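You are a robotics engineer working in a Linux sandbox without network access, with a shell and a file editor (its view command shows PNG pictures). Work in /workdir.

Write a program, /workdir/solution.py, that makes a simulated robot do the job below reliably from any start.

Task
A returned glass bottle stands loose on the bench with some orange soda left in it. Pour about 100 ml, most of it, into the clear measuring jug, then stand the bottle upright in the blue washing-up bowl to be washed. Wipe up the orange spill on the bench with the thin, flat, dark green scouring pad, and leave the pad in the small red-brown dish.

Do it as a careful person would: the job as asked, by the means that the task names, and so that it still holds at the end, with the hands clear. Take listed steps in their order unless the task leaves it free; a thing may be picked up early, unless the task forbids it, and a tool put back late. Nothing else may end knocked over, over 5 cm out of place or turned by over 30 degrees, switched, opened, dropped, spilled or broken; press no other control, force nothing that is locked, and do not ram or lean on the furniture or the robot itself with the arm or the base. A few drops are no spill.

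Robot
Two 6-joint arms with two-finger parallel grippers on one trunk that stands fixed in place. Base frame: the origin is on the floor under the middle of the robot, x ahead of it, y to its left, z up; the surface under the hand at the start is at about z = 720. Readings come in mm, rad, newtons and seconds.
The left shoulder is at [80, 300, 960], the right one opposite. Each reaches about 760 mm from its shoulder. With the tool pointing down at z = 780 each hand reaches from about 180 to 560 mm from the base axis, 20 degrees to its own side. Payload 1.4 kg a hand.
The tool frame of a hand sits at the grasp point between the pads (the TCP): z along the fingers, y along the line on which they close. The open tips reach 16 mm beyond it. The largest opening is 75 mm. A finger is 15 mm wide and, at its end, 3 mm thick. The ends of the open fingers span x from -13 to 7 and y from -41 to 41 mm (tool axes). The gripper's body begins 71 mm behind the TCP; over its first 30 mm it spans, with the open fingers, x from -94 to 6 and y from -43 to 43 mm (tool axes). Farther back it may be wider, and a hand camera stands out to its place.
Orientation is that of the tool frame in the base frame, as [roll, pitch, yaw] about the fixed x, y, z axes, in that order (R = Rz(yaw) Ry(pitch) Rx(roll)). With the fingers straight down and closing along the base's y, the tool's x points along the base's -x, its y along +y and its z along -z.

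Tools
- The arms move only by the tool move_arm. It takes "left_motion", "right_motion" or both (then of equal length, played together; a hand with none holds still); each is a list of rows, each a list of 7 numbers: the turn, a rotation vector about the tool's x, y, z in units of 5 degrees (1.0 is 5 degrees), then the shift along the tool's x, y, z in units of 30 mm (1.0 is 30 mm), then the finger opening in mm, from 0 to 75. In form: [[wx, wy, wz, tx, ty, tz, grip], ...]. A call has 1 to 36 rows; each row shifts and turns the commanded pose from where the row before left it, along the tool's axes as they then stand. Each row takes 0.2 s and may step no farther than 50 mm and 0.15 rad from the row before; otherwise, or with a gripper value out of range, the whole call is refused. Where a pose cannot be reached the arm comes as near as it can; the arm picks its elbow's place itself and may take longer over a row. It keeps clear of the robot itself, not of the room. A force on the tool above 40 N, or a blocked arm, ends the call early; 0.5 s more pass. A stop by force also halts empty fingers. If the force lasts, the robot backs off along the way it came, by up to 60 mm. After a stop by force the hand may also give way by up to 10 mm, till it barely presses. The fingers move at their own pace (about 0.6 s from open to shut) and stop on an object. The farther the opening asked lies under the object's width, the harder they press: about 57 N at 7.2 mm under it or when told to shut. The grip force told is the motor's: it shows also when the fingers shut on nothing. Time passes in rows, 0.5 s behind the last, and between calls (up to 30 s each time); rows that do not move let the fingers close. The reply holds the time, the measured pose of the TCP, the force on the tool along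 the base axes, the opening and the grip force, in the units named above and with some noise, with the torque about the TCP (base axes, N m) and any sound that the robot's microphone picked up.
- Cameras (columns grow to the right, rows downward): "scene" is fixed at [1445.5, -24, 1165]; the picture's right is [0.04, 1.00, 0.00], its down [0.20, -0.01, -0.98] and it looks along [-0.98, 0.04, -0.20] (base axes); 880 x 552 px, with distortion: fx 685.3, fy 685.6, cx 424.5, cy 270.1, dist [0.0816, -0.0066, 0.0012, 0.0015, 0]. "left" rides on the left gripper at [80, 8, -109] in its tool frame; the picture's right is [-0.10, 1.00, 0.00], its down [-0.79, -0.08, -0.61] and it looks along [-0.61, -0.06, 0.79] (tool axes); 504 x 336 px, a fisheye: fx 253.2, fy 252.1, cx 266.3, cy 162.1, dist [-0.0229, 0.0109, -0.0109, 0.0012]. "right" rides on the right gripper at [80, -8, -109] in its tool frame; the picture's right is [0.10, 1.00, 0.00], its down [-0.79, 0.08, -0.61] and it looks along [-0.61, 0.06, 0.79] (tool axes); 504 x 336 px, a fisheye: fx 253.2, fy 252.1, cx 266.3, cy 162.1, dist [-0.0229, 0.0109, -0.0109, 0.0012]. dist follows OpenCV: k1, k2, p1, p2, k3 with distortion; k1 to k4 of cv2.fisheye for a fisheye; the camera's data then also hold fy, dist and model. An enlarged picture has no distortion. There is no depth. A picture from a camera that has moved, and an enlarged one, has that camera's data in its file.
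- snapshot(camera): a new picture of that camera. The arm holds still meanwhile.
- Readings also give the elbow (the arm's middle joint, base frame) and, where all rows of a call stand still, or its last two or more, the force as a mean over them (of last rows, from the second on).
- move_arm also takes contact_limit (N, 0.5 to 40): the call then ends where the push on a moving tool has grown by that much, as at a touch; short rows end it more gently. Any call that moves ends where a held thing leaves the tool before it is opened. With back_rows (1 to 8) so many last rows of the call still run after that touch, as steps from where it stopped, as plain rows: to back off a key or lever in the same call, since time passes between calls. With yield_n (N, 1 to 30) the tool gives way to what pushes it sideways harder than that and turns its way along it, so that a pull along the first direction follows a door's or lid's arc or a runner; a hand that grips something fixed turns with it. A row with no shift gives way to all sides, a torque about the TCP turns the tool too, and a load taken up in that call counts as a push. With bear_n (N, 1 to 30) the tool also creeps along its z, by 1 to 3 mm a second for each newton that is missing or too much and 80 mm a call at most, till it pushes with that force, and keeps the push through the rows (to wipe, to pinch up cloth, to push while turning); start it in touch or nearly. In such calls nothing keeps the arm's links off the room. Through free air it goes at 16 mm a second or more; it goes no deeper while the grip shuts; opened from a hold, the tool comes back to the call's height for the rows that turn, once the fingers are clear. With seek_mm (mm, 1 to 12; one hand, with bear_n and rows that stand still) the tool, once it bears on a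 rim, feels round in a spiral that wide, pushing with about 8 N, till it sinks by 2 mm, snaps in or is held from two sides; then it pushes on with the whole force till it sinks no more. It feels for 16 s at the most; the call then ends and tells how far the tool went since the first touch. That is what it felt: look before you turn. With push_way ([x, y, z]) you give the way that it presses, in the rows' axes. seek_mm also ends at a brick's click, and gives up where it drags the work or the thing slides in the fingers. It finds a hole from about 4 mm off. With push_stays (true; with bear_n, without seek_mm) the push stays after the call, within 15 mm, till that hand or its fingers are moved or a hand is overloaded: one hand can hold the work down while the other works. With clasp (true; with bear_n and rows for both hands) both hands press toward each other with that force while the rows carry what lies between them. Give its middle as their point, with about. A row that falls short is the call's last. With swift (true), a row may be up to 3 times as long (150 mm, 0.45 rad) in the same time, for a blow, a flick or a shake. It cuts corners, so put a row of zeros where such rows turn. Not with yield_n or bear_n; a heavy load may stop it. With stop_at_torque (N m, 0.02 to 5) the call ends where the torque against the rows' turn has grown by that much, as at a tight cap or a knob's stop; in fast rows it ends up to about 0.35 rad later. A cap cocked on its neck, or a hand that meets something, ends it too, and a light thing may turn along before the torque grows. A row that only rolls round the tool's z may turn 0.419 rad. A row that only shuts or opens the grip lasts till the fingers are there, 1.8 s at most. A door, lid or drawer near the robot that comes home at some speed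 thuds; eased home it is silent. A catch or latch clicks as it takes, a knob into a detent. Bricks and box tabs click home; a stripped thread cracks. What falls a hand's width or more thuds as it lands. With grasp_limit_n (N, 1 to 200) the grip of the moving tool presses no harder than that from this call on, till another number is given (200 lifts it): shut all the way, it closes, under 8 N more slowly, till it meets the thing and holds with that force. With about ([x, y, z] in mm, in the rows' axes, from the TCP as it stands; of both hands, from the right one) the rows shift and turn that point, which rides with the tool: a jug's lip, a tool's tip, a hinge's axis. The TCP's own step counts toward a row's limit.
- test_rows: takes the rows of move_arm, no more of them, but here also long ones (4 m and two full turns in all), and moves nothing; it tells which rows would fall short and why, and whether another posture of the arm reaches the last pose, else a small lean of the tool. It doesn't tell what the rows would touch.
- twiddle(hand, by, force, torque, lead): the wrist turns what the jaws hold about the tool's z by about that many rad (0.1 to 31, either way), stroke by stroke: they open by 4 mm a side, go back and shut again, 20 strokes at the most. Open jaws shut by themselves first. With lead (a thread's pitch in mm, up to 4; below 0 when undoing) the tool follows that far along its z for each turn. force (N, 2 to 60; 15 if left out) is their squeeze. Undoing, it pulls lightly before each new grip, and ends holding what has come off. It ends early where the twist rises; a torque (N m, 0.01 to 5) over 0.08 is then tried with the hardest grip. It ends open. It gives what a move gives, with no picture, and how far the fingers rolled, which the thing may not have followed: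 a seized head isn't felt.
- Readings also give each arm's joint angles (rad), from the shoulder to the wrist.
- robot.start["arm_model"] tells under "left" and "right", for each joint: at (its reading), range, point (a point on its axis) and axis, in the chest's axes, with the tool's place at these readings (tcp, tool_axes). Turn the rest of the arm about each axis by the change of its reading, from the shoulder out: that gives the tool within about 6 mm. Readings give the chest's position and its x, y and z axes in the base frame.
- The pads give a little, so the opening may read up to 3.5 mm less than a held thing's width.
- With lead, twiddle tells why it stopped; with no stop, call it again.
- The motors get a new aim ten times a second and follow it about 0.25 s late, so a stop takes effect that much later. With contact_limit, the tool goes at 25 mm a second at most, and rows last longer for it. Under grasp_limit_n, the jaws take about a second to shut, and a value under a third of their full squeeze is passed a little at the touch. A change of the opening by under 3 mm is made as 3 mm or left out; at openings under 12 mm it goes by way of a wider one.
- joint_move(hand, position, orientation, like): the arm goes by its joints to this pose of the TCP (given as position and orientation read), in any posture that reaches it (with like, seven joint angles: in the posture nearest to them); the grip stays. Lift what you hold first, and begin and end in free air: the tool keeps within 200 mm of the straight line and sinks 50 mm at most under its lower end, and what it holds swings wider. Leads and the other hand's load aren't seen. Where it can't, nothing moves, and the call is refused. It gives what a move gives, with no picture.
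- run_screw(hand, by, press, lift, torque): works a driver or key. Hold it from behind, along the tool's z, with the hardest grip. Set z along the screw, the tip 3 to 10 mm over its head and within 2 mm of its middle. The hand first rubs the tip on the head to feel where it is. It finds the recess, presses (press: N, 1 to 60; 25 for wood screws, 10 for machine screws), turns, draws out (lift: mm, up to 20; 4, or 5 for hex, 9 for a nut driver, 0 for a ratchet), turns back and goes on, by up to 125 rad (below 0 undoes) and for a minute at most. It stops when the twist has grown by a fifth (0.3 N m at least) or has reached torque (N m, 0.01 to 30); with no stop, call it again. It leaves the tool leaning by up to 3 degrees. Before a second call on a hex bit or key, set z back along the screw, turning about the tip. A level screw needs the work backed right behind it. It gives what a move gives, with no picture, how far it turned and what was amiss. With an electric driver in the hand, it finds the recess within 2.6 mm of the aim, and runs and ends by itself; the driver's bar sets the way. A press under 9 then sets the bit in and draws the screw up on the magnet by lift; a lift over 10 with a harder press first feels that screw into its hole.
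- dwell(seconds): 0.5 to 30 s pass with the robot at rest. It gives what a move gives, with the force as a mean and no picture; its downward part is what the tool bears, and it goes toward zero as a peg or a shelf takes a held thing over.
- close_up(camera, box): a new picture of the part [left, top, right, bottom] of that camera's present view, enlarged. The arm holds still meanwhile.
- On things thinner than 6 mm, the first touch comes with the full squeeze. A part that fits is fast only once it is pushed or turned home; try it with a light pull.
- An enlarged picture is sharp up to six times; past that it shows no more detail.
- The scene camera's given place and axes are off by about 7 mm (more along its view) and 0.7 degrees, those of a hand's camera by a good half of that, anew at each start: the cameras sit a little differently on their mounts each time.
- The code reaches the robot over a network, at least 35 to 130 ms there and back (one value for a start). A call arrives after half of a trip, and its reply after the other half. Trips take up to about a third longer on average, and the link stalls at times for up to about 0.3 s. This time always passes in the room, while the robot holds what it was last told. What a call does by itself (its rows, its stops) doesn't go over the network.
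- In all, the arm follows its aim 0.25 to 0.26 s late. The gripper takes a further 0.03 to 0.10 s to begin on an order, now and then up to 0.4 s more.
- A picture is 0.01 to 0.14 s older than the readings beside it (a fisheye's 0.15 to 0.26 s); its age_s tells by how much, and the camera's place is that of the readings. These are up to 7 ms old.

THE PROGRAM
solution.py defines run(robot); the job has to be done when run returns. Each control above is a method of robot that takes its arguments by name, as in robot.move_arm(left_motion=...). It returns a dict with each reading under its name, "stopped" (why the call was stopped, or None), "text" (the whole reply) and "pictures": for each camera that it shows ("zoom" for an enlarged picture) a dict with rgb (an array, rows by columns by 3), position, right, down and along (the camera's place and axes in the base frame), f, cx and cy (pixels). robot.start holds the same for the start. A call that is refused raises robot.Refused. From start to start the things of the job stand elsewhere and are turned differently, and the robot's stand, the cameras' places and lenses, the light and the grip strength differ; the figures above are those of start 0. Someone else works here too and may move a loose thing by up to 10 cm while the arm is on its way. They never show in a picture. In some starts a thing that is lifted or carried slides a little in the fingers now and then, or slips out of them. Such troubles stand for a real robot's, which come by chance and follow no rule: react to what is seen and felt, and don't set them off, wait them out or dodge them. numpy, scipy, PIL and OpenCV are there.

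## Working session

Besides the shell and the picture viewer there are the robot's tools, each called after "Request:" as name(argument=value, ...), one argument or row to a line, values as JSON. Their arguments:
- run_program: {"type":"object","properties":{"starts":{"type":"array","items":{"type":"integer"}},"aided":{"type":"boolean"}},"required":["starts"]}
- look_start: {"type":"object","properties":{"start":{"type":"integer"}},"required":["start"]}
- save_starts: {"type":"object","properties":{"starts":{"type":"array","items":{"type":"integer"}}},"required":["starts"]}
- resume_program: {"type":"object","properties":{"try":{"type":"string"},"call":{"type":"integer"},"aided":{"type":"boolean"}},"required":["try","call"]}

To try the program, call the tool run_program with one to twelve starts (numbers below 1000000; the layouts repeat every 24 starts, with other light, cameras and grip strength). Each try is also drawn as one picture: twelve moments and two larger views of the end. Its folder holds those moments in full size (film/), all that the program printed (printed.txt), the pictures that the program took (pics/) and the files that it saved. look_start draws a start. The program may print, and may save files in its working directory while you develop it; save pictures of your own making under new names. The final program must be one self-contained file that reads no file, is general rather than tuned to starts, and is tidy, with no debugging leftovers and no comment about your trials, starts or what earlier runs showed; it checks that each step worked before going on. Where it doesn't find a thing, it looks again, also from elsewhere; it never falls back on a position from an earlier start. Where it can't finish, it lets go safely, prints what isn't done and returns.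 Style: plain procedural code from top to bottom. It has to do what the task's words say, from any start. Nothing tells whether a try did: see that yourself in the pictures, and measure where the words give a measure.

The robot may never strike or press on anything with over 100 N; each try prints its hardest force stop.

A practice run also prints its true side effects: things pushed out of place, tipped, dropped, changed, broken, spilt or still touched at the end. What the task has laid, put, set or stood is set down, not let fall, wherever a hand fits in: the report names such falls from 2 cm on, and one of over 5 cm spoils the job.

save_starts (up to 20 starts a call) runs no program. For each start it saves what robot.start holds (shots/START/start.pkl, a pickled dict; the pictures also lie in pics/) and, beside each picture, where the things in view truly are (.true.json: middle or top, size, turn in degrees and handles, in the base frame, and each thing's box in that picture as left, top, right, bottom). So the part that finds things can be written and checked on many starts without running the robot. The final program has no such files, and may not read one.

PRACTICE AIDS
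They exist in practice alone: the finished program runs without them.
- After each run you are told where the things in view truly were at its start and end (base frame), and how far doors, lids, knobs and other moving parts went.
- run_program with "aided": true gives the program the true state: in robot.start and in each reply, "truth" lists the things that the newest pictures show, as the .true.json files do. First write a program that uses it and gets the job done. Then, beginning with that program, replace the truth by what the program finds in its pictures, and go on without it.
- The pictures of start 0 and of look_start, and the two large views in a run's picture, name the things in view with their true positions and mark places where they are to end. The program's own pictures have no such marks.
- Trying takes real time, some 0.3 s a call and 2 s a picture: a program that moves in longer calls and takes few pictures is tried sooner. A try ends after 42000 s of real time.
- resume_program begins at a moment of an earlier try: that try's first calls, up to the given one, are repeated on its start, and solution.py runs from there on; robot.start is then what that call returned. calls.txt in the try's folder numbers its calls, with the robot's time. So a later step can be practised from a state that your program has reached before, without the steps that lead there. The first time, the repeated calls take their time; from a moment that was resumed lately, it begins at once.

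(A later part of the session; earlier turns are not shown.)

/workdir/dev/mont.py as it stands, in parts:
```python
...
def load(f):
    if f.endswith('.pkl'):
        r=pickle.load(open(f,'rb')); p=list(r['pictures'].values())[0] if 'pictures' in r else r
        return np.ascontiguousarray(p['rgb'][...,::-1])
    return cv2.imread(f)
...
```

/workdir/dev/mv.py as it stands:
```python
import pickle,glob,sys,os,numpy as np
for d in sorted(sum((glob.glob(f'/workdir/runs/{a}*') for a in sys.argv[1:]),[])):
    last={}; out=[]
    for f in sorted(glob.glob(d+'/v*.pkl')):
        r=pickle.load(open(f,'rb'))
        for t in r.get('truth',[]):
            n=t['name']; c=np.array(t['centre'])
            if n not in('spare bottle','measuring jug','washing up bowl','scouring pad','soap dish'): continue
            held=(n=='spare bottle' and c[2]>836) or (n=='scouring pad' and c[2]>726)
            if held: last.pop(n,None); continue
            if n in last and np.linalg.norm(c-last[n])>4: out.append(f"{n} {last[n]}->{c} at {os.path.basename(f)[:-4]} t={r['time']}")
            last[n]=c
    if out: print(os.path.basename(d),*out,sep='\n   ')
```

Request:
run_program(
  starts=[160,161,162,164,170,171],
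  aided=true,
)

```text
start 160: the program ran to its end; ended at 221 s after 128 calls; force stops 0; side effects: none; picture: runs/028_start160/film.png
truly, at the start (base frame, mm): spare bottle middle [557.0, 100.0, 834.0], turned 10.0 degrees; measuring jug middle [627.0, -40.0, 792.0], turned 46.0 degrees; washing up bowl middle [771.0, 205.0, 795.0], turned -45.0 degrees; scouring pad middle [654.0, -210.0, 723.0], its own corners [[679.0, -134.0, 723.0], [579.0, -209.0, 723.0], [627.0, -283.0, 725.0], [727.0, -208.0, 723.0]], 100% lying open; soap dish middle [442.0, -310.0, 735.0], turned 129.0 degrees; clean bottle middle [353.0, -490.0, 842.0], turned 83.0 degrees; clean bottle middle [290.0, -524.0, 842.0], turned -36.0 degrees; clean bottle middle [385.0, -553.0, 842.0], turned 111.0 degrees; marble opener middle [223.0, -463.0, 729.0], turned -176.0 degrees; clean bottle middle [324.0, -585.0, 842.0], turned -13.0 degrees; clean bottle middle [419.0, -614.0, 842.0], turned 124.0 degrees; clean bottle middle [358.0, -647.0, 842.0], turned -57.0 degrees; clean bottle middle [452.0, -673.0, 842.0], turned 122.0 degrees; clean bottle crate middle [343.0, -694.0, 895.0], turned -61.0 degrees; clean bottle middle [390.0, -707.0, 842.0], turned -14.0 degrees; clean bottle middle [486.0, -734.0, 842.0], turned 99.0 degrees
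truly, at the end (base frame, mm): spare bottle middle [679.0, 211.0, 838.0], turned 26.0 degrees; measuring jug middle [627.0, -40.0, 792.0], turned 46.0 degrees; washing up bowl middle [771.0, 205.0, 795.0], turned -45.0 degrees; scouring pad middle [458.0, -310.0, 735.0], its own corners [[462.0, -319.0, 731.0], [446.0, -259.0, 738.0], [425.0, -268.0, 727.0], [469.0, -370.0, 735.0]], 51% lying open; soap dish middle [442.0, -310.0, 735.0], turned 129.0 degrees; clean bottle middle [353.0, -490.0, 842.0], turned 83.0 degrees; clean bottle middle [290.0, -524.0, 842.0], turned -36.0 degrees; clean bottle middle [385.0, -553.0, 842.0], turned 111.0 degrees; marble opener middle [223.0, -463.0, 729.0], turned -176.0 degrees; clean bottle middle [324.0, -585.0, 842.0], turned -13.0 degrees; clean bottle middle [419.0, -614.0, 842.0], turned 124.0 degrees
The jug holds 100 ml.
The job is done.

start 161: the program ran to its end; ended at 249 s after 134 calls; force stops 0; side effects: none; picture: runs/028_start161/film.png
truly, at the start (base frame, mm): spare bottle middle [462.0, 29.0, 834.0], turned 106.0 degrees; measuring jug middle [675.0, -39.0, 792.0], turned -45.0 degrees; washing up bowl middle [771.0, 205.0, 795.0], turned -45.0 degrees; scouring pad middle [654.0, -210.0, 723.0], its own corners [[679.0, -134.0, 723.0], [579.0, -209.0, 723.0], [627.0, -283.0, 725.0], [727.0, -208.0, 723.0]], 100% lying open; soap dish middle [430.0, -362.0, 735.0], turned -65.0 degrees; clean bottle middle [353.0, -490.0, 842.0], turned 83.0 degrees; clean bottle middle [290.0, -524.0, 842.0], turned -36.0 degrees; clean bottle middle [385.0, -553.0, 842.0], turned 111.0 degrees; marble opener middle [223.0, -463.0, 729.0], turned -176.0 degrees; clean bottle middle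 [324.0, -585.0, 842.0], turned -13.0 degrees; clean bottle middle [419.0, -614.0, 842.0], turned 124.0 degrees; clean bottle middle [358.0, -647.0, 842.0], turned -57.0 degrees; clean bottle middle [452.0, -673.0, 842.0], turned 122.0 degrees; clean bottle middle [295.0, -679.0, 842.0], turned -65.0 degrees; clean bottle crate middle [343.0, -694.0, 895.0], turned -61.0 degrees; clean bottle middle [390.0, -707.0, 842.0], turned -14.0 degrees
truly, at the end (base frame, mm): spare bottle middle [683.0, 205.0, 838.0], turned 129.0 degrees; measuring jug middle [675.0, -39.0, 792.0], turned -45.0 degrees; washing up bowl middle [771.0, 205.0, 795.0], turned -45.0 degrees; scouring pad middle [424.0, -367.0, 736.0], its own corners [[475.0, -383.0, 737.0], [443.0, -341.0, 727.0], [388.0, -351.0, 727.0], [415.0, -427.0, 753.0]], 61% lying open; soap dish middle [428.0, -362.0, 735.0], turned -65.0 degrees; clean bottle middle [353.0, -490.0, 842.0], turned 83.0 degrees; clean bottle middle [290.0, -524.0, 842.0], turned -36.0 degrees; clean bottle middle [385.0, -553.0, 842.0], turned 111.0 degrees; marble opener middle [223.0, -463.0, 729.0], turned -176.0 degrees; clean bottle middle [324.0, -585.0, 842.0], turned -13.0 degrees; clean bottle middle [419.0, -614.0, 842.0], turned 124.0 degrees
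The jug holds 100 ml.
The job is done.

start 162: the program ran to its end; ended at 223 s after 125 calls; force stops 0; side effects: none; picture: runs/028_start162/film.png
truly, at the start (base frame, mm): spare bottle middle [518.0, 73.0, 834.0], turned -25.0 degrees; measuring jug middle [710.0, -3.0, 792.0], turned -45.0 degrees; washing up bowl middle [806.0, 240.0, 795.0], turned -45.0 degrees; scouring pad middle [689.0, -175.0, 723.0], its own corners [[714.0, -99.0, 723.0], [614.0, -174.0, 723.0], [663.0, -248.0, 725.0], [762.0, -173.0, 723.0]], 100% lying open; soap dish middle [395.0, -210.0, 735.0], turned -55.0 degrees; clean bottle middle [388.0, -455.0, 842.0], turned 83.0 degrees; clean bottle middle [325.0, -489.0, 842.0], turned -36.0 degrees; clean bottle middle [421.0, -518.0, 842.0], turned 111.0 degrees; marble opener middle [258.0, -428.0, 729.0], turned -176.0 degrees; clean bottle middle [359.0, -550.0, 842.0], turned -13.0 degrees; clean bottle middle [394.0, -612.0, 842.0], turned -57.0 degrees; clean bottle crate middle [379.0, -658.0, 895.0], turned -61.0 degrees
truly, at the end (base frame, mm): spare bottle middle [715.0, 235.0, 838.0], turned -5.0 degrees; measuring jug middle [710.0, -3.0, 792.0], turned -45.0 degrees; washing up bowl middle [806.0, 240.0, 795.0], turned -45.0 degrees; scouring pad middle [399.0, -209.0, 735.0], its own corners [[430.0, -202.0, 727.0], [391.0, -147.0, 744.0], [363.0, -173.0, 727.0], [409.0, -244.0, 727.0]], 54% lying open; soap dish middle [395.0, -210.0, 735.0], turned -55.0 degrees; clean bottle middle [388.0, -455.0, 842.0], turned 83.0 degrees; clean bottle middle [325.0, -489.0, 842.0], turned -36.0 degrees; clean bottle middle [421.0, -518.0, 842.0], turned 111.0 degrees; marble opener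 middle [258.0, -428.0, 729.0], turned -176.0 degrees; clean bottle middle [359.0, -550.0, 842.0], turned -13.0 degrees
The jug holds 100 ml.
The job is done.

start 164: the program ran to its end; ended at 255 s after 149 calls; force stops 0; side effects: none; picture: runs/028_start164/film.png
truly, at the start (base frame, mm): spare bottle middle [525.0, 128.0, 834.0], turned 117.0 degrees; measuring jug middle [710.0, -74.0, 792.0], turned -45.0 degrees; washing up bowl middle [806.0, 170.0, 795.0], turned -45.0 degrees; scouring pad middle [689.0, -245.0, 723.0], its own corners [[714.0, -169.0, 723.0], [614.0, -245.0, 723.0], [663.0, -319.0, 725.0], [762.0, -244.0, 723.0]], 100% lying open; soap dish middle [408.0, -302.0, 735.0], turned 111.0 degrees; clean bottle middle [388.0, -526.0, 842.0], turned 83.0 degrees; clean bottle middle [325.0, -559.0, 842.0], turned -36.0 degrees; marble opener middle [258.0, -498.0, 729.0], turned -176.0 degrees; clean bottle middle [421.0, -588.0, 842.0], turned 111.0 degrees; clean bottle middle [359.0, -620.0, 842.0], turned -13.0 degrees; clean bottle crate middle [379.0, -729.0, 895.0], turned -61.0 degrees
truly, at the end (base frame, mm): spare bottle middle [715.0, 179.0, 838.0], turned 134.0 degrees; measuring jug middle [710.0, -74.0, 792.0], turned -45.0 degrees; washing up bowl middle [806.0, 170.0, 795.0], turned -45.0 degrees; scouring pad middle [404.0, -306.0, 734.0], its own corners [[422.0, -346.0, 727.0], [411.0, -242.0, 733.0], [410.0, -269.0, 727.0], [400.0, -357.0, 727.0]], 62% lying open; soap dish middle [407.0, -302.0, 735.0], turned 111.0 degrees; clean bottle middle [388.0, -526.0, 842.0], turned 83.0 degrees; clean bottle middle [325.0, -559.0, 842.0], turned -36.0 degrees; clean bottle middle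 [421.0, -588.0, 842.0], turned 111.0 degrees; marble opener middle [258.0, -498.0, 729.0], turned -176.0 degrees; clean bottle middle [359.0, -620.0, 842.0], turned -13.0 degrees
Trouble in pour_soda: the left arm stopped: stopped in row 10 (left hand): the held thing left the tool; the commanded pose is now the measured one.
The jug holds 100 ml.
The job is done.

start 170: the program ran to its end; ended at 226 s after 128 calls; force stops 0; side effects: none; picture: runs/028_start170/film.png
truly, at the start (base frame, mm): spare bottle middle [494.0, 117.0, 834.0], turned -132.0 degrees; measuring jug middle [676.0, -73.0, 792.0], turned 43.0 degrees; washing up bowl middle [806.0, 170.0, 795.0], turned -45.0 degrees; scouring pad middle [689.0, -245.0, 723.0], its own corners [[714.0, -169.0, 723.0], [614.0, -245.0, 723.0], [663.0, -319.0, 725.0], [762.0, -244.0, 723.0]], 100% lying open; soap dish middle [408.0, -301.0, 735.0], turned 146.0 degrees; clean bottle middle [388.0, -526.0, 842.0], turned 83.0 degrees; clean bottle middle [325.0, -559.0, 842.0], turned -36.0 degrees; marble opener middle [258.0, -498.0, 729.0], turned -176.0 degrees; clean bottle middle [359.0, -620.0, 842.0], turned -13.0 degrees; clean bottle crate middle [379.0, -729.0, 895.0], turned -61.0 degrees
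truly, at the end (base frame, mm): spare bottle middle [720.0, 170.0, 838.0], turned -114.0 degrees; measuring jug middle [676.0, -73.0, 792.0], turned 43.0 degrees; washing up bowl middle [806.0, 170.0, 795.0], turned -45.0 degrees; scouring pad middle [390.0, -297.0, 735.0], its own corners [[440.0, -336.0, 728.0], [366.0, -248.0, 755.0], [408.0, -254.0, 749.0], [399.0, -342.0, 737.0]], 49% lying open; soap dish middle [406.0, -302.0, 735.0], turned 146.0 degrees; marble opener middle [258.0, -498.0, 729.0], turned -176.0 degrees
The jug holds 100 ml.
The job is done.

start 171: the program ran to its end; ended at 251 s after 142 calls; force stops 0; side effects: none; picture: runs/028_start171/film.png
truly, at the start (base frame, mm): spare bottle middle [401.0, 91.0, 834.0], turned 43.0 degrees; measuring jug middle [591.0, -40.0, 792.0], turned 148.0 degrees; washing up bowl middle [771.0, 205.0, 795.0], turned -45.0 degrees; scouring pad middle [654.0, -210.0, 723.0], its own corners [[679.0, -134.0, 723.0], [579.0, -209.0, 723.0], [627.0, -283.0, 725.0], [727.0, -208.0, 723.0]], 100% lying open; soap dish middle [470.0, -327.0, 735.0], turned 93.0 degrees; clean bottle middle [353.0, -490.0, 842.0], turned 83.0 degrees; clean bottle middle [290.0, -524.0, 842.0], turned -36.0 degrees; clean bottle middle [385.0, -553.0, 842.0], turned 111.0 degrees; marble opener middle [223.0, -463.0, 729.0], turned -176.0 degrees; clean bottle middle [324.0, -585.0, 842.0], turned -13.0 degrees; clean bottle middle [419.0, -614.0, 842.0], turned 124.0 degrees; clean bottle middle [358.0, -647.0, 842.0], turned -57.0 degrees; clean bottle middle [452.0, -673.0, 842.0], turned 122.0 degrees; clean bottle middle [295.0, -679.0, 842.0], turned -65.0 degrees; clean bottle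 crate middle [343.0, -694.0, 895.0], turned -61.0 degrees; clean bottle middle [390.0, -707.0, 842.0], turned -14.0 degrees
truly, at the end (base frame, mm): spare bottle middle [685.0, 201.0, 838.0], turned 65.0 degrees; measuring jug middle [591.0, -40.0, 792.0], turned 148.0 degrees; washing up bowl middle [771.0, 205.0, 795.0], turned -45.0 degrees; scouring pad middle [455.0, -317.0, 738.0], its own corners [[466.0, -383.0, 730.0], [501.0, -291.0, 746.0], [481.0, -295.0, 727.0], [438.0, -331.0, 727.0]], 44% lying open; soap dish middle [464.0, -325.0, 735.0], turned 95.0 degrees; clean bottle middle [353.0, -490.0, 842.0], turned 83.0 degrees; clean bottle middle [385.0, -553.0, 842.0], turned 111.0 degrees; clean bottle middle [290.0, -524.0, 842.0], turned -36.0 degrees; marble opener middle [223.0, -463.0, 729.0], turned -176.0 degrees; clean bottle middle [324.0, -585.0, 842.0], turned -13.0 degrees; clean bottle middle [419.0, -614.0, 842.0], turned 124.0 degrees
The jug holds 100 ml.
Trouble in put_bottle_in_bowl: the left arm stopped: stopped in row 10 (left hand): the held thing left the tool; the commanded pose is now the measured one.
The job is done.
```

```bash
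cd /workdir && ./sum.sh 028 | grep -v "^ *$" | cut -c1-420; python3 dev/mv.py 028; for s in 164 171; do grep -B2 -A1 "left the tool; the" runs/028_start$s/dev.txt | head -5 | sed -e 's/stopped in row/row/; s/(left hand).*one//' | cut -c1-220; done; sed -n '/===== put_pad/,$p' runs/028_start161/dev.txt | grep -v "pic v" | cut -c1-140
```

```text
== 028_start160: The jug holds 100 ml. The job is done. 
   r t79 z874 (-6,0,-5); of t2 z730 (-12,-0,-5); of t1 z720 (-14,-1,-5); ob t0 z907 (62,2,44); of t0 z747 (63,2,43); of t0 z724 (61,3,43); seal 0.062; padw 5.8; wet 0/1.00; dish:None; in 0.91 0.28 1.00
   low bottle:0.74 jug:0.84 bowl:0.96 pad:0.93 dish:0.94 j4 0.127 F 21
== 028_start161: The jug holds 100 ml. The job is done. 
   bowl off 35; r t80 z875 (-13,-1,-9); of t0 z743 (-17,-0,-12); of t0 z720 (-18,2,-12); ob t2 z908 (71,-1,43); of t1 z734 (76,-1,43); of t1 z724 (75,-1,39); seal 0.063; look right 1!; pad:None; crumpled pad:None; pad:None; crumpled pad:None; padw 7.6; wet 0/1.00; dish:None; in 0.86 0.38 1.00
   low bottle:0.68 jug:0.86 bowl:0.95 pad:0.94 dish:0.94 j4 0.125 F 15
== 028_start162: The jug holds 100 ml. The job is done. 
   bowl off 21; r t80 z885 (-29,-5,-21); of t1 z740 (-18,-2,-10); of t0 z720 (-21,-2,-9); ob t1 z911 (65,-2,40); of t1 z746 (66,-2,40); of t0 z724 (63,-3,39); seal 0.061; padw 7.0; wet 0/1.00; dish:None; in 0.85 0.32 1.00
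   low bottle:0.83 jug:0.88 bowl:0.98 pad:0.93 dish:0.89 j4 0.118 F 17
== 028_start164: Trouble in pour_soda: the left arm stopped: stopped in row 10 (left hand): the held thing left the tool; the commanded pose is now the measured one. The jug holds 100 ml. The job is done. 
   bottle:None; TROUBLE; r t81 z857 (-11,-6,-1); of t0 z725 (-1,2,-7); of t0 z720 (-3,2,-6); ob t2 z895 (69,2,46); of t1 z732 (79,3,45); of t0 z724 (73,3,41); seal 0.074; look right 0!; pad:None; crumpled pad:None; padw 6.5; wet 0/1.00; look right 1!; dish:None; in 0.86 0.40 1.00
   low bottle:0.67 jug:0.84 bowl:0.95 pad:0.91 dish:0.92 j4 0.159 F 20
== 028_start170: The jug holds 100 ml. The job is done. 
   bowl off 23; bottle:None; r t80 z873 (-19,-6,-10); of t2 z727 (-3,-1,-6); of t1 z720 (-6,-1,-6); ob t2 z883 (67,-5,42); of t3 z744 (67,-4,43); of t0 z724 (69,-4,36); seal 0.062; padw 5.1; wet 0/1.00; dish:None; in 0.86 0.32 1.00
   low bottle:0.5 jug:0.85 bowl:0.93 pad:0.95 dish:0.95 j4 0.123 F 17
== 028_start171: The jug holds 100 ml. Trouble in put_bottle_in_bowl: the left arm stopped: stopped in row 10 (left hand): the held thing left the tool; the commanded pose is now the measured one. The job is done. 
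   bottle:None; r t81 z884 (-26,1,-15); of t1 z738 (-16,-2,-8); of t2 z720 (-18,-2,-8); TROUBLE; ob t1 z905 (66,-10,39); of t1 z744 (68,-9,40); of t0 z724 (66,-8,38); seal 0.064; padw 4.5; wet 0/1.00; dish:None; in 0.72 0.28 1.00
   low bottle:0.66 jug:0.88 bowl:0.94 pad:0.96 dish:0.91 j4 0.114 F 16
028_start164
   spare bottle [525. 128. 834.]->[530. 126. 834.] at v013_left t=51.9
028_start171
   spare bottle [404.  88. 834.]->[395.  94. 834.] at v019_left t=115.6
   soap dish [ 470. -327.  735.]->[ 464. -325.  735.] at v034_right t=244.4
t=36.7 l p=527 125 812 err=1 -1 -0 / -0.0 -0.1 0.0 j4=-0.000 q3=2.22 F=-3 1 2 w=74.9  [525.0, 128.0, 834.0] tilt 0 yaw 117.0  
t=38.2 l p=528 125 812 err=1 -0 -0 / -0.1 -0.2 0.0 j4=-0.000 q3=2.22 F=-4 1 2 w=56.6  [525.0, 128.0, 834.0] tilt 0 yaw 117.0  
t=41.0 l p=551 116 917 err=24 -9 45 / -3.3 -9.2 -0.1 j4=-0.004 q3=2.18 F=1 -0 -0 w=32.9 ['row 10 '] [531.0, 126.0, 834.0] tilt 0 yaw 122.0  
TROUBLE pour_soda the left arm stopped: row 10 
t=42.8 l p=550 116 917 err=-0 0 -0 / -0.0 0.0 0.0 j4=-0.002 q3=2.18 F=-0 0 1 w=74.4  [530.0, 126.0, 834.0] tilt 0 yaw 122.0  
t=100.4 l p=406 88 908 err=0 -1 0 / -0.1 -0.2 0.0 j4=0.009 q3=2.38 F=-2 1 0 w=74.7  [404.0, 88.0, 834.0] tilt 0 yaw 42.0  
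t=102.2 l p=406 88 908 err=1 -1 0 / -0.1 -0.2 0.0 j4=0.009 q3=2.38 F=-3 1 -1 w=38.1  [403.0, 87.0, 834.0] tilt 1 yaw 42.0  
t=105.2 l p=425 79 994 err=19 -10 26 / -4.0 -6.3 0.1 j4=-0.022 q3=2.21 F=-0 -0 0 w=0.0 ['row 10 '] [396.0, 94.0, 834.0] tilt 0 yaw 42.0  
TROUBLE put_bottle_in_bowl the left arm stopped: row 10 
t=107.3 l p=425 79 994 err=0 0 -0 / 0.0 0.0 0.0 j4=-0.001 q3=2.21 F=0 -1 1 w=75.0  [395.0, 94.0, 834.0] tilt 0 yaw 42.0  
===== put_pad_in_dish 213.9
t=219.2 r p=407 -294 858 err=3 1 8 / -0.2 -1.2 1.0 j4=-0.007 q3=1.87 F=-4 -0 -1 w=7.2  [683.0, 205.0, 838.0] tilt 0 yaw 129.0  
   look right 5 [-4.29  0.58  2.39] [ 2.37 -0.22  2.33]
   find dish None 0.55 true [ 430. -362.] -65.0
t=221.3 r p=406 -265 915 err=1 -0 1 / 0.3 -0.1 0.4 j4=-0.009 q3=1.56 F=0 0 -2 w=7.2  [683.0, 205.0, 838.0] tilt 0 yaw 129.0  
t=225.2 r p=422 -192 967 err=2 -2 7 / -0.0 -1.4 -0.6 j4=-0.006 q3=1.18 F=-4 -1 -2 w=6.9  [683.0, 205.0, 838.0] tilt 0 yaw 129.0  
   look right 8 [-2.71 -4.14  1.52] [ 1.53  2.86 -1.46]
   find dish [ 429.01 -362.37  -67.01] 0.97 true [ 430. -362.] -65.0
t=229.5 r p=324 -326 853 err=3 3 3 / 0.5 -0.1 1.3 j4=-0.000 q3=2.18 F=2 2 -0 w=3.8  [683.0, 205.0, 838.0] tilt 0 yaw 129.0  
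   look right 3 [-4.46  0.12  2.45] [ 3.84 -0.74 -0.33]
   find dish [ 429.03 -361.37  -64.9 ] 0.94 true [ 430. -362.] -65.0
t=232.3 r p=438 -358 800 err=9 3 10 / 0.8 -1.7 0.5 j4=0.001 q3=1.73 F=0 1 2 w=3.8  [683.0, 205.0, 838.0] tilt 0 yaw 129.0  
t=233.4 r p=429 -361 789 err=-0 1 -1 / -0.1 0.1 0.4 j4=-0.004 q3=1.75 F=4 0 0 w=3.8  [683.0, 205.0, 838.0] tilt 0 yaw 129.0  
t=235.7 r p=428 -361 746 err=-1 1 1 / -0.2 0.1 0.4 j4=-0.002 q3=1.78 F=-4 1 3 w=3.8  [683.0, 205.0, 838.0] tilt 0 yaw 129.0  
t=237.1 r p=428 -361 746 err=-1 1 1 / -0.2 -0.1 0.4 j4=-0.000 q3=1.79 F=-1 1 4 w=3.8  [683.0, 205.0, 838.0] tilt 0 yaw 129.0  
   PAD down [429.0, -366.0, 733.0] 745.0 0.52 dish [430.0, -362.0, 735.0] -65.0
t=238.6 r p=427 -362 744 err=-2 -0 -1 / -0.3 -0.0 -0.1 j4=-0.002 q3=1.79 F=0 -0 2 w=44.5  [683.0, 205.0, 838.0] tilt 0 yaw 129.0  
t=240.8 r p=421 -362 781 err=-8 -0 -9 / -0.2 1.3 -0.2 j4=-0.013 q3=1.77 F=-1 1 -3 w=44.5  [683.0, 205.0, 838.0] tilt 0 yaw 129.0  
t=242.7 r p=429 -317 860 err=-4 -6 -10 / -1.1 1.7 -0.2 j4=-0.004 q3=1.58 F=-0 -0 -1 w=74.5  [683.0, 205.0, 838.0] tilt 0 yaw 129.0  
   PAD left [424.0, -367.0, 736.0] 753.0 0.61 dish [428.0, -362.0, 735.0] -65.0
   look right 3 [-4.12  0.84  3.2 ] [ 2.45 -3.09 -1.93]
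   in dish 0.8636139224882745 0.3776845223401629 1.0
t=248.4 r p=430 -205 967 err=-0 -5 -3 / -1.2 -0.0 -1.3 j4=-0.006 q3=1.37 F=-3 -1 -1 w=74.5  [683.0, 205.0, 838.0] tilt 0 yaw 129.0  
```

```bash
cd /workdir && grep -v "pic v" runs/028_start164/dev.txt | awk '/===== pour_soda/{c++} c==2' | sed -n '8,60p' | cut -c1-135 | grep -v "look \|find "; for s in 160 161 162 164 170 171; do grep "SHIFT dish" runs/028_start$s/dev.txt; sed -n '/===== put_pad/,$p' runs/028_start$s/dev.txt | grep -m1 "pic v"; done
```

```text
t=55.9 l p=458 154 853 err=1 2 -2 / 0.2 -0.2 0.0 j4=0.013 q3=2.31 F=-0 -1 1 w=74.4  [530.0, 126.0, 834.0] tilt 0 yaw 122.0  
t=56.9 l p=457 152 853 err=1 0 -2 / 0.1 -0.1 0.0 j4=0.002 q3=2.31 F=2 1 -0 w=74.4  [530.0, 126.0, 834.0] tilt 0 yaw 122.0  
t=59.0 l p=528 124 809 err=-3 0 -3 / 0.1 0.5 -0.1 j4=0.014 q3=2.21 F=-3 2 3 w=74.4  [530.0, 126.0, 834.0] tilt 0 yaw 122.0  
t=60.0 l p=531 123 812 err=-0 -0 0 / -0.1 -0.3 -0.0 j4=0.006 q3=2.21 F=-3 1 2 w=74.4  [530.0, 126.0, 834.0] tilt 0 yaw 122.0  
t=61.7 l p=531 123 812 err=-0 -0 0 / -0.1 -0.1 -0.1 j4=0.007 q3=2.20 F=-4 1 1 w=55.7  [530.0, 126.0, 834.0] tilt 0 yaw 122.0  
t=64.3 l p=532 123 867 err=1 -1 -5 / -0.3 -0.5 -0.1 j4=0.098 q3=2.19 F=-3 2 -7 w=55.7  [531.0, 126.0, 887.0] tilt 0 yaw 122.0  
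   BOTTLE lifted [531.0, 126.0, 887.0] tilt 0 foot/top [773.0, 1001.0] in tool [-17.41   2.48  -9.48]
t=66.7 l p=535 121 997 err=4 -2 -6 / -0.2 -0.6 -0.1 j4=0.086 q3=1.81 F=-0 1 -9 w=55.7  [538.0, 123.0, 1016.0] tilt 8 yaw 122.0  
t=69.0 r p=548 -289 911 err=1 0 11 / -0.1 -0.8 0.2 j4=0.013 q3=1.42 F=0 0 2 w=74.9  [538.0, 123.0, 1017.0] tilt 8 yaw 122.0  
t=71.1 r p=567 -200 909 err=-1 -2 9 / 0.3 -0.8 0.3 j4=0.007 q3=1.31 F=-5 -1 -1 w=74.9  [538.0, 123.0, 1017.0] tilt 8 yaw 122.0  
t=77.7 l p=703 80 922 err=-3 1 -10 / 0.6 0.9 -0.3 j4=0.082 q3=0.33 F=-1 -0 -4 w=55.7  [707.0, 69.0, 958.0] tilt 78 yaw 171.0  
t=78.6 l p=703 80 926 err=-3 1 -6 / 0.2 -0.0 -0.2 j4=0.041 q3=0.34 F=5 -3 -6 w=55.7  [702.0, 72.0, 927.0] tilt 80 yaw 172.0  
t=79.6 l p=704 80 937 err=-2 1 5 / 0.1 -0.2 -0.1 j4=0.045 q3=0.30 F=-5 2 -1 w=55.7  [704.0, 71.0, 914.0] tilt 82 yaw 173.0  
t=80.5 l p=702 82 923 err=-4 2 -10 / 1.5 1.5 0.4 j4=0.044 q3=0.32 F=-4 2 -4 w=55.7  [705.0, 71.0, 914.0] tilt 82 yaw 174.0  
t=83.0 r p=586 -186 783 err=5 -3 11 / -0.3 -1.0 0.2 j4=0.023 q3=1.57 F=2 0 2 w=74.9  [705.0, 70.0, 914.0] tilt 81 yaw 173.0  
t=84.0 r p=580 -183 774 err=0 -1 2 / 0.2 -0.4 -0.3 j4=0.010 q3=1.60 F=-0 -1 2 w=74.9  [705.0, 70.0, 914.0] tilt 81 yaw 173.0  
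   BOTTLE ready [705.0, 70.0, 914.0] tilt 81 foot/top [857.0, 971.0] in tool [-10.61  -5.95  -1.22]
t=88.9 l p=603 75 1005 err=7 -5 -7 / 0.5 0.6 0.7 j4=0.068 q3=1.25 F=4 -4 -9 w=55.7  [604.0, 72.0, 1005.0] tilt 30 yaw 149.0  
t=91.1 r p=567 -190 867 err=-3 3 -13 / 0.2 1.3 -0.2 j4=0.003 q3=1.57 F=4 1 -2 w=74.9  [603.0, 72.0, 1005.0] tilt 30 yaw 149.0  
t=93.6 r p=431 -198 962 err=1 2 -8 / 0.2 0.4 0.1 j4=-0.002 q3=1.26 F=-2 -0 -1 w=74.9  [603.0, 72.0, 1005.0] tilt 30 yaw 149.0  
t=97.6 l p=540 120 916 err=9 -3 4 / -0.0 0.8 0.6 j4=0.118 q3=2.09 F=0 -1 -2 w=55.7  [535.0, 123.0, 919.0] tilt 1 yaw 125.0  
t=99.2 l p=542 119 839 err=11 -4 2 / -0.1 0.9 0.5 j4=0.124 q3=2.14 F=2 -1 -1 w=55.7  [537.0, 123.0, 843.0] tilt 1 yaw 125.0  
t=100.1 l p=530 124 831 err=-1 1 -6 / 0.1 0.6 0.2 j4=0.125 q3=2.20 F=1 -1 -5 w=55.7  [526.0, 127.0, 835.0] tilt 1 yaw 124.0  
t=101.1 l p=530 123 832 err=-1 0 -5 / -0.1 0.4 -0.1 j4=0.115 q3=2.21 F=3 -0 -7 w=55.7  [525.0, 127.0, 835.0] tilt 1 yaw 124.0  
t=102.0 l p=531 123 837 err=-0 -0 -0 / -0.0 -0.2 -0.2 j4=0.105 q3=2.21 F=3 -1 -9 w=55.7  [526.0, 127.0, 840.0] tilt 0 yaw 124.0  
   BOTTLE over floor [526.0, 127.0, 840.0] tilt 0 foot/top [725.0, 954.0] in tool [-0.99  2.22 -6.6 ]
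t=103.6 l p=536 121 831 err=6 -2 22 / -1.0 -2.7 -0.2 j4=0.102 q3=2.21 F=-3 1 1 w=55.7  [532.0, 124.0, 834.0] tilt 1 yaw 124.0  
t=105.5 l p=537 120 829 err=6 -3 20 / -1.0 -3.0 -0.2 j4=-0.020 q3=2.21 F=-2 1 6 w=55.7  [533.0, 124.0, 834.0] tilt 0 yaw 124.0  
   BOTTLE on floor [533.0, 124.0, 834.0] tilt 0 foot/top [720.0, 949.0] in tool [-3.25  2.39 -6.14]
t=106.9 l p=535 121 824 err=4 -2 15 / -0.7 -2.1 -0.3 j4=-0.001 q3=2.21 F=-2 0 1 w=74.6  [534.0, 124.0, 834.0] tilt 0 yaw 124.0  
   BOTTLE let go [534.0, 124.0, 834.0] tilt 0 foot/top [720.0, 948.0] in tool [-8.66  2.66 -4.75]
t=108.8 l p=469 146 846 err=3 -1 6 / -0.2 -0.8 -0.3 j4=0.014 q3=2.51 F=5 -2 -3 w=74.6  [534.0, 124.0, 834.0] tilt 0 yaw 124.0  
t=111.4 l p=465 149 991 err=-1 2 1 / -0.0 -0.2 0.0 j4=-0.005 q3=2.29 F=-0 0 -2 w=74.6  [534.0, 124.0, 834.0] tilt 0 yaw 124.0  
===== put_bottle_in_bowl 111.4
t=112.5 r p=431 -198 963 err=1 2 -7 / 0.3 0.1 0.1 j4=-0.001 q3=1.26 F=-1 -1 -1 w=74.9  [534.0, 124.0, 834.0] tilt 0 yaw 124.0  
t=114.7 l p=405 171 1010 err=-1 1 5 / -0.2 -1.2 0.3 j4=-0.007 q3=1.76 F=-3 2 -2 w=74.6  [534.0, 124.0, 834.0] tilt 0 yaw 124.0  
t=116.7 l p=415 167 942 err=2 -0 7 / -0.2 -0.7 0.4 j4=0.011 q3=2.08 F=3 -0 1 w=74.6  [534.0, 124.0, 834.0] tilt 0 yaw 124.0  
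t=117.9 l p=413 167 938 err=0 0 3 / -0.1 -0.6 0.1 j4=0.013 q3=2.10 F=-1 -1 2 w=74.6  [534.0, 124.0, 834.0] tilt 0 yaw 124.0  
t=118.9 l p=413 167 934 err=0 1 -1 / -0.1 -0.1 -0.3 j4=0.006 q3=2.10 F=-0 -0 1 w=74.6  [534.0, 124.0, 834.0] tilt 0 yaw 124.0  
t=121.8 l p=531 123 902 err=-4 3 -6 / 0.2 0.7 -0.5 j4=0.010 q3=1.92 F=-8 2 -1 w=74.6  [534.0, 124.0, 834.0] tilt 0 yaw 124.0  
   SHIFT dish [89.81 -5.89  0.  ]
   pic v028_right
   SHIFT dish [82.23 36.58  0.  ]
   pic v030_right
   SHIFT dish [-63.96  63.32   0.  ]
   pic v028_right
   SHIFT dish [ 13.36 -89.     0.  ]
   pic v032_right
   SHIFT dish [-64.06 -63.22   0.  ]
   pic v029_right
   SHIFT dish [88.83 14.44  0.  ]
   pic v031_right
```

```bash
cd /workdir && for d in 027_start1016 028_start162 023_start140 028_start170 028_start160 028_start161; do echo == $d; grep -v "pic v\|look \|find " runs/$d/dev.txt | grep -B7 "BOTTLE ready" | grep " l p=\|BOTTLE" | cut -c1-135; done; grep -h "j4=0.1[45]" runs/02[78]*/dev.txt | cut -c1-140; python3 - <<'E'
import json,glob
for n in range(24):
    T={}
    for f in glob.glob(f'/workdir/shots/{n}/pics/*.true.json'):
        for t in json.load(open(f))['things']: T[t['name']]=t
    print(n,[T[k]['centre'][:2] for k in('spare bottle','measuring jug','washing up bowl')],end=' | ' if n%2==0 else '\n')
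E
```

```text
== 027_start1016
   BOTTLE lifted [471.0, 154.0, 885.0] tilt 1 foot/top [771.0, 1000.0] in tool [-14.52  -3.53 -11.87]
t=40.2 l p=485 155 998 err=6 -1 -5 / 0.0 -0.5 -0.3 j4=0.082 q3=2.08 F=1 0 -9 w=55.8  [480.0, 153.0, 1012.0] tilt 8 yaw -162.0  
t=49.2 l p=709 147 934 err=2 1 1 / -0.5 -0.6 -0.4 j4=0.093 q3=1.03 F=-4 3 -3 w=55.8  [707.0, 129.0, 934.0] tilt 80 yaw -175.0  
t=50.1 l p=708 147 935 err=1 0 2 / -0.1 -0.4 -0.3 j4=0.083 q3=1.03 F=0 0 -4 w=55.8  [706.0, 130.0, 935.0] tilt 80 yaw -175.0  
   BOTTLE ready [706.0, 130.0, 935.0] tilt 80 foot/top [876.0, 993.0] in tool [-15.08  -2.31  -7.58]
== 028_start162
t=49.9 l p=707 143 937 err=2 -3 5 / -1.1 -1.3 -0.3 j4=0.098 q3=0.99 F=3 -2 -5 w=55.6  [699.0, 108.0, 939.0] tilt 79 yaw 1.0  
t=50.9 l p=706 145 934 err=1 -1 2 / -0.4 -0.9 -0.3 j4=0.079 q3=1.00 F=-1 0 -6 w=55.6  [698.0, 110.0, 936.0] tilt 79 yaw 1.0  
t=51.9 l p=704 146 931 err=-1 0 -1 / 0.2 -0.3 0.0 j4=0.060 q3=1.01 F=2 -2 -5 w=55.6  [696.0, 111.0, 933.0] tilt 80 yaw 1.0  
   BOTTLE ready [696.0, 112.0, 932.0] tilt 80 foot/top [885.0, 980.0] in tool [-28.75  -4.64 -20.52]
== 023_start140
t=39.8 l p=526 130 995 err=3 -0 -7 / 0.1 0.2 -0.3 j4=0.085 q3=1.89 F=0 -0 -8 w=56.9  [531.0, 126.0, 1013.0] tilt 9 yaw 117.0  
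t=48.9 l p=709 89 947 err=2 0 14 / -0.5 -0.7 -0.3 j4=0.087 q3=0.61 F=-9 5 -1 w=56.9  [713.0, 68.0, 944.0] tilt 80 yaw 171.0  
t=50.0 l p=707 89 929 err=-1 0 -4 / 0.4 0.4 -0.0 j4=0.074 q3=0.63 F=-7 5 -3 w=56.9  [711.0, 70.0, 925.0] tilt 81 yaw 172.0  
t=50.9 l p=707 88 932 err=-1 -1 -0 / 0.1 -0.3 0.2 j4=0.070 q3=0.60 F=6 -4 -6 w=56.9  [712.0, 70.0, 928.0] tilt 80 yaw 172.0  
   BOTTLE ready [712.0, 70.0, 927.0] tilt 80 foot/top [869.0, 986.0] in tool [-18.51  -7.57  -2.88]
== 028_start170
t=57.5 l p=671 53 941 err=2 -2 8 / -1.3 -1.5 -0.4 j4=0.074 q3=0.78 F=2 -2 -4 w=55.8  [668.0, 31.0, 938.0] tilt 78 yaw -146.0  
t=58.6 l p=670 54 937 err=1 -1 4 / -0.8 -0.8 0.2 j4=0.075 q3=0.77 F=-6 5 -3 w=55.8  [668.0, 32.0, 934.0] tilt 79 yaw -148.0  
t=59.6 l p=669 55 932 err=-0 0 -0 / 0.3 -0.1 0.0 j4=0.063 q3=0.79 F=2 -2 -4 w=55.8  [667.0, 33.0, 929.0] tilt 80 yaw -151.0  
   BOTTLE ready [667.0, 33.0, 929.0] tilt 80 foot/top [873.0, 985.0] in tool [-18.81  -6.21  -9.92]
== 028_start160
t=53.4 l p=625 93 939 err=4 -1 7 / -1.1 -1.2 -0.4 j4=0.073 q3=1.36 F=-2 1 -3 w=55.9  [622.0, 84.0, 942.0] tilt 78 yaw 11.0  
t=54.4 l p=623 94 938 err=1 -0 5 / -0.6 -1.0 0.4 j4=0.063 q3=1.35 F=-3 2 -3 w=55.9  [620.0, 86.0, 940.0] tilt 78 yaw 11.0  
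t=55.4 l p=622 95 934 err=1 0 1 / -0.1 -0.1 0.2 j4=0.065 q3=1.36 F=0 -1 -3 w=55.9  [620.0, 87.0, 936.0] tilt 79 yaw 11.0  
   BOTTLE ready [620.0, 87.0, 935.0] tilt 79 foot/top [874.0, 996.0] in tool [-6.39  0.36 -5.12]
== 028_start161
t=56.5 l p=674 113 938 err=3 2 5 / -0.4 -0.8 -0.3 j4=0.075 q3=1.10 F=-11 6 -2 w=56.2  [669.0, 94.0, 940.0] tilt 79 yaw 172.0  
t=57.7 l p=673 112 936 err=2 1 4 / -0.4 -0.6 -0.0 j4=0.064 q3=1.10 F=-7 5 -4 w=56.2  [669.0, 95.0, 939.0] tilt 79 yaw 172.0  
t=58.7 l p=671 112 933 err=-0 1 1 / 0.1 0.0 0.5 j4=0.072 q3=1.10 F=-6 4 -4 w=56.2  [668.0, 96.0, 935.0] tilt 80 yaw 173.0  
   BOTTLE ready [668.0, 96.0, 935.0] tilt 80 foot/top [875.0, 995.0] in tool [-13.48  -0.61  -8.81]
t=144.1 l p=701 179 989 err=-0 -1 -2 / 0.1 0.6 0.0 j4=0.159 q3=0.34 F=9 -2 -6 w=36.5  [698.0, 182.0, 908.0] tilt 1 yaw 134.0  
0 [[519.0, 163.0], [675.0, -39.0], [771.0, 205.0]] | 1 [[474.0, 231.0], [710.0, 67.0], [806.0, 311.0]]
2 [[494.0, 117.0], [676.0, -73.0], [806.0, 170.0]] | 3 [[401.0, 91.0], [591.0, -40.0], [771.0, 205.0]]
4 [[544.0, 131.0], [617.0, -28.0], [771.0, 205.0]] | 5 [[438.0, 140.0], [615.0, -25.0], [771.0, 205.0]]
6 [[542.0, 50.0], [675.0, -39.0], [771.0, 205.0]] | 7 [[481.0, 165.0], [662.0, 3.0], [806.0, 240.0]]
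8 [[474.0, 156.0], [710.0, -3.0], [806.0, 240.0]] | 9 [[552.0, 125.0], [627.0, -19.0], [771.0, 205.0]]
10 [[513.0, 159.0], [710.0, -3.0], [806.0, 240.0]] | 11 [[575.0, 128.0], [673.0, -8.0], [806.0, 240.0]]
12 [[477.0, 124.0], [620.0, -31.0], [771.0, 205.0]] | 13 [[503.0, 153.0], [628.0, -23.0], [771.0, 205.0]]
14 [[572.0, 119.0], [665.0, -11.0], [806.0, 240.0]] | 15 [[536.0, 51.0], [675.0, -39.0], [771.0, 205.0]]
16 [[557.0, 100.0], [627.0, -40.0], [771.0, 205.0]] | 17 [[462.0, 29.0], [675.0, -39.0], [771.0, 205.0]]
18 [[518.0, 73.0], [710.0, -3.0], [806.0, 240.0]] | 19 [[538.0, 190.0], [710.0, 67.0], [806.0, 311.0]]
20 [[525.0, 128.0], [710.0, -74.0], [806.0, 170.0]] | 21 [[424.0, 119.0], [710.0, -3.0], [806.0, 240.0]]
22 [[474.0, 26.0], [618.0, -31.0], [771.0, 205.0]] | 23 [[563.0, -18.0], [710.0, -74.0], [806.0, 170.0]]
```

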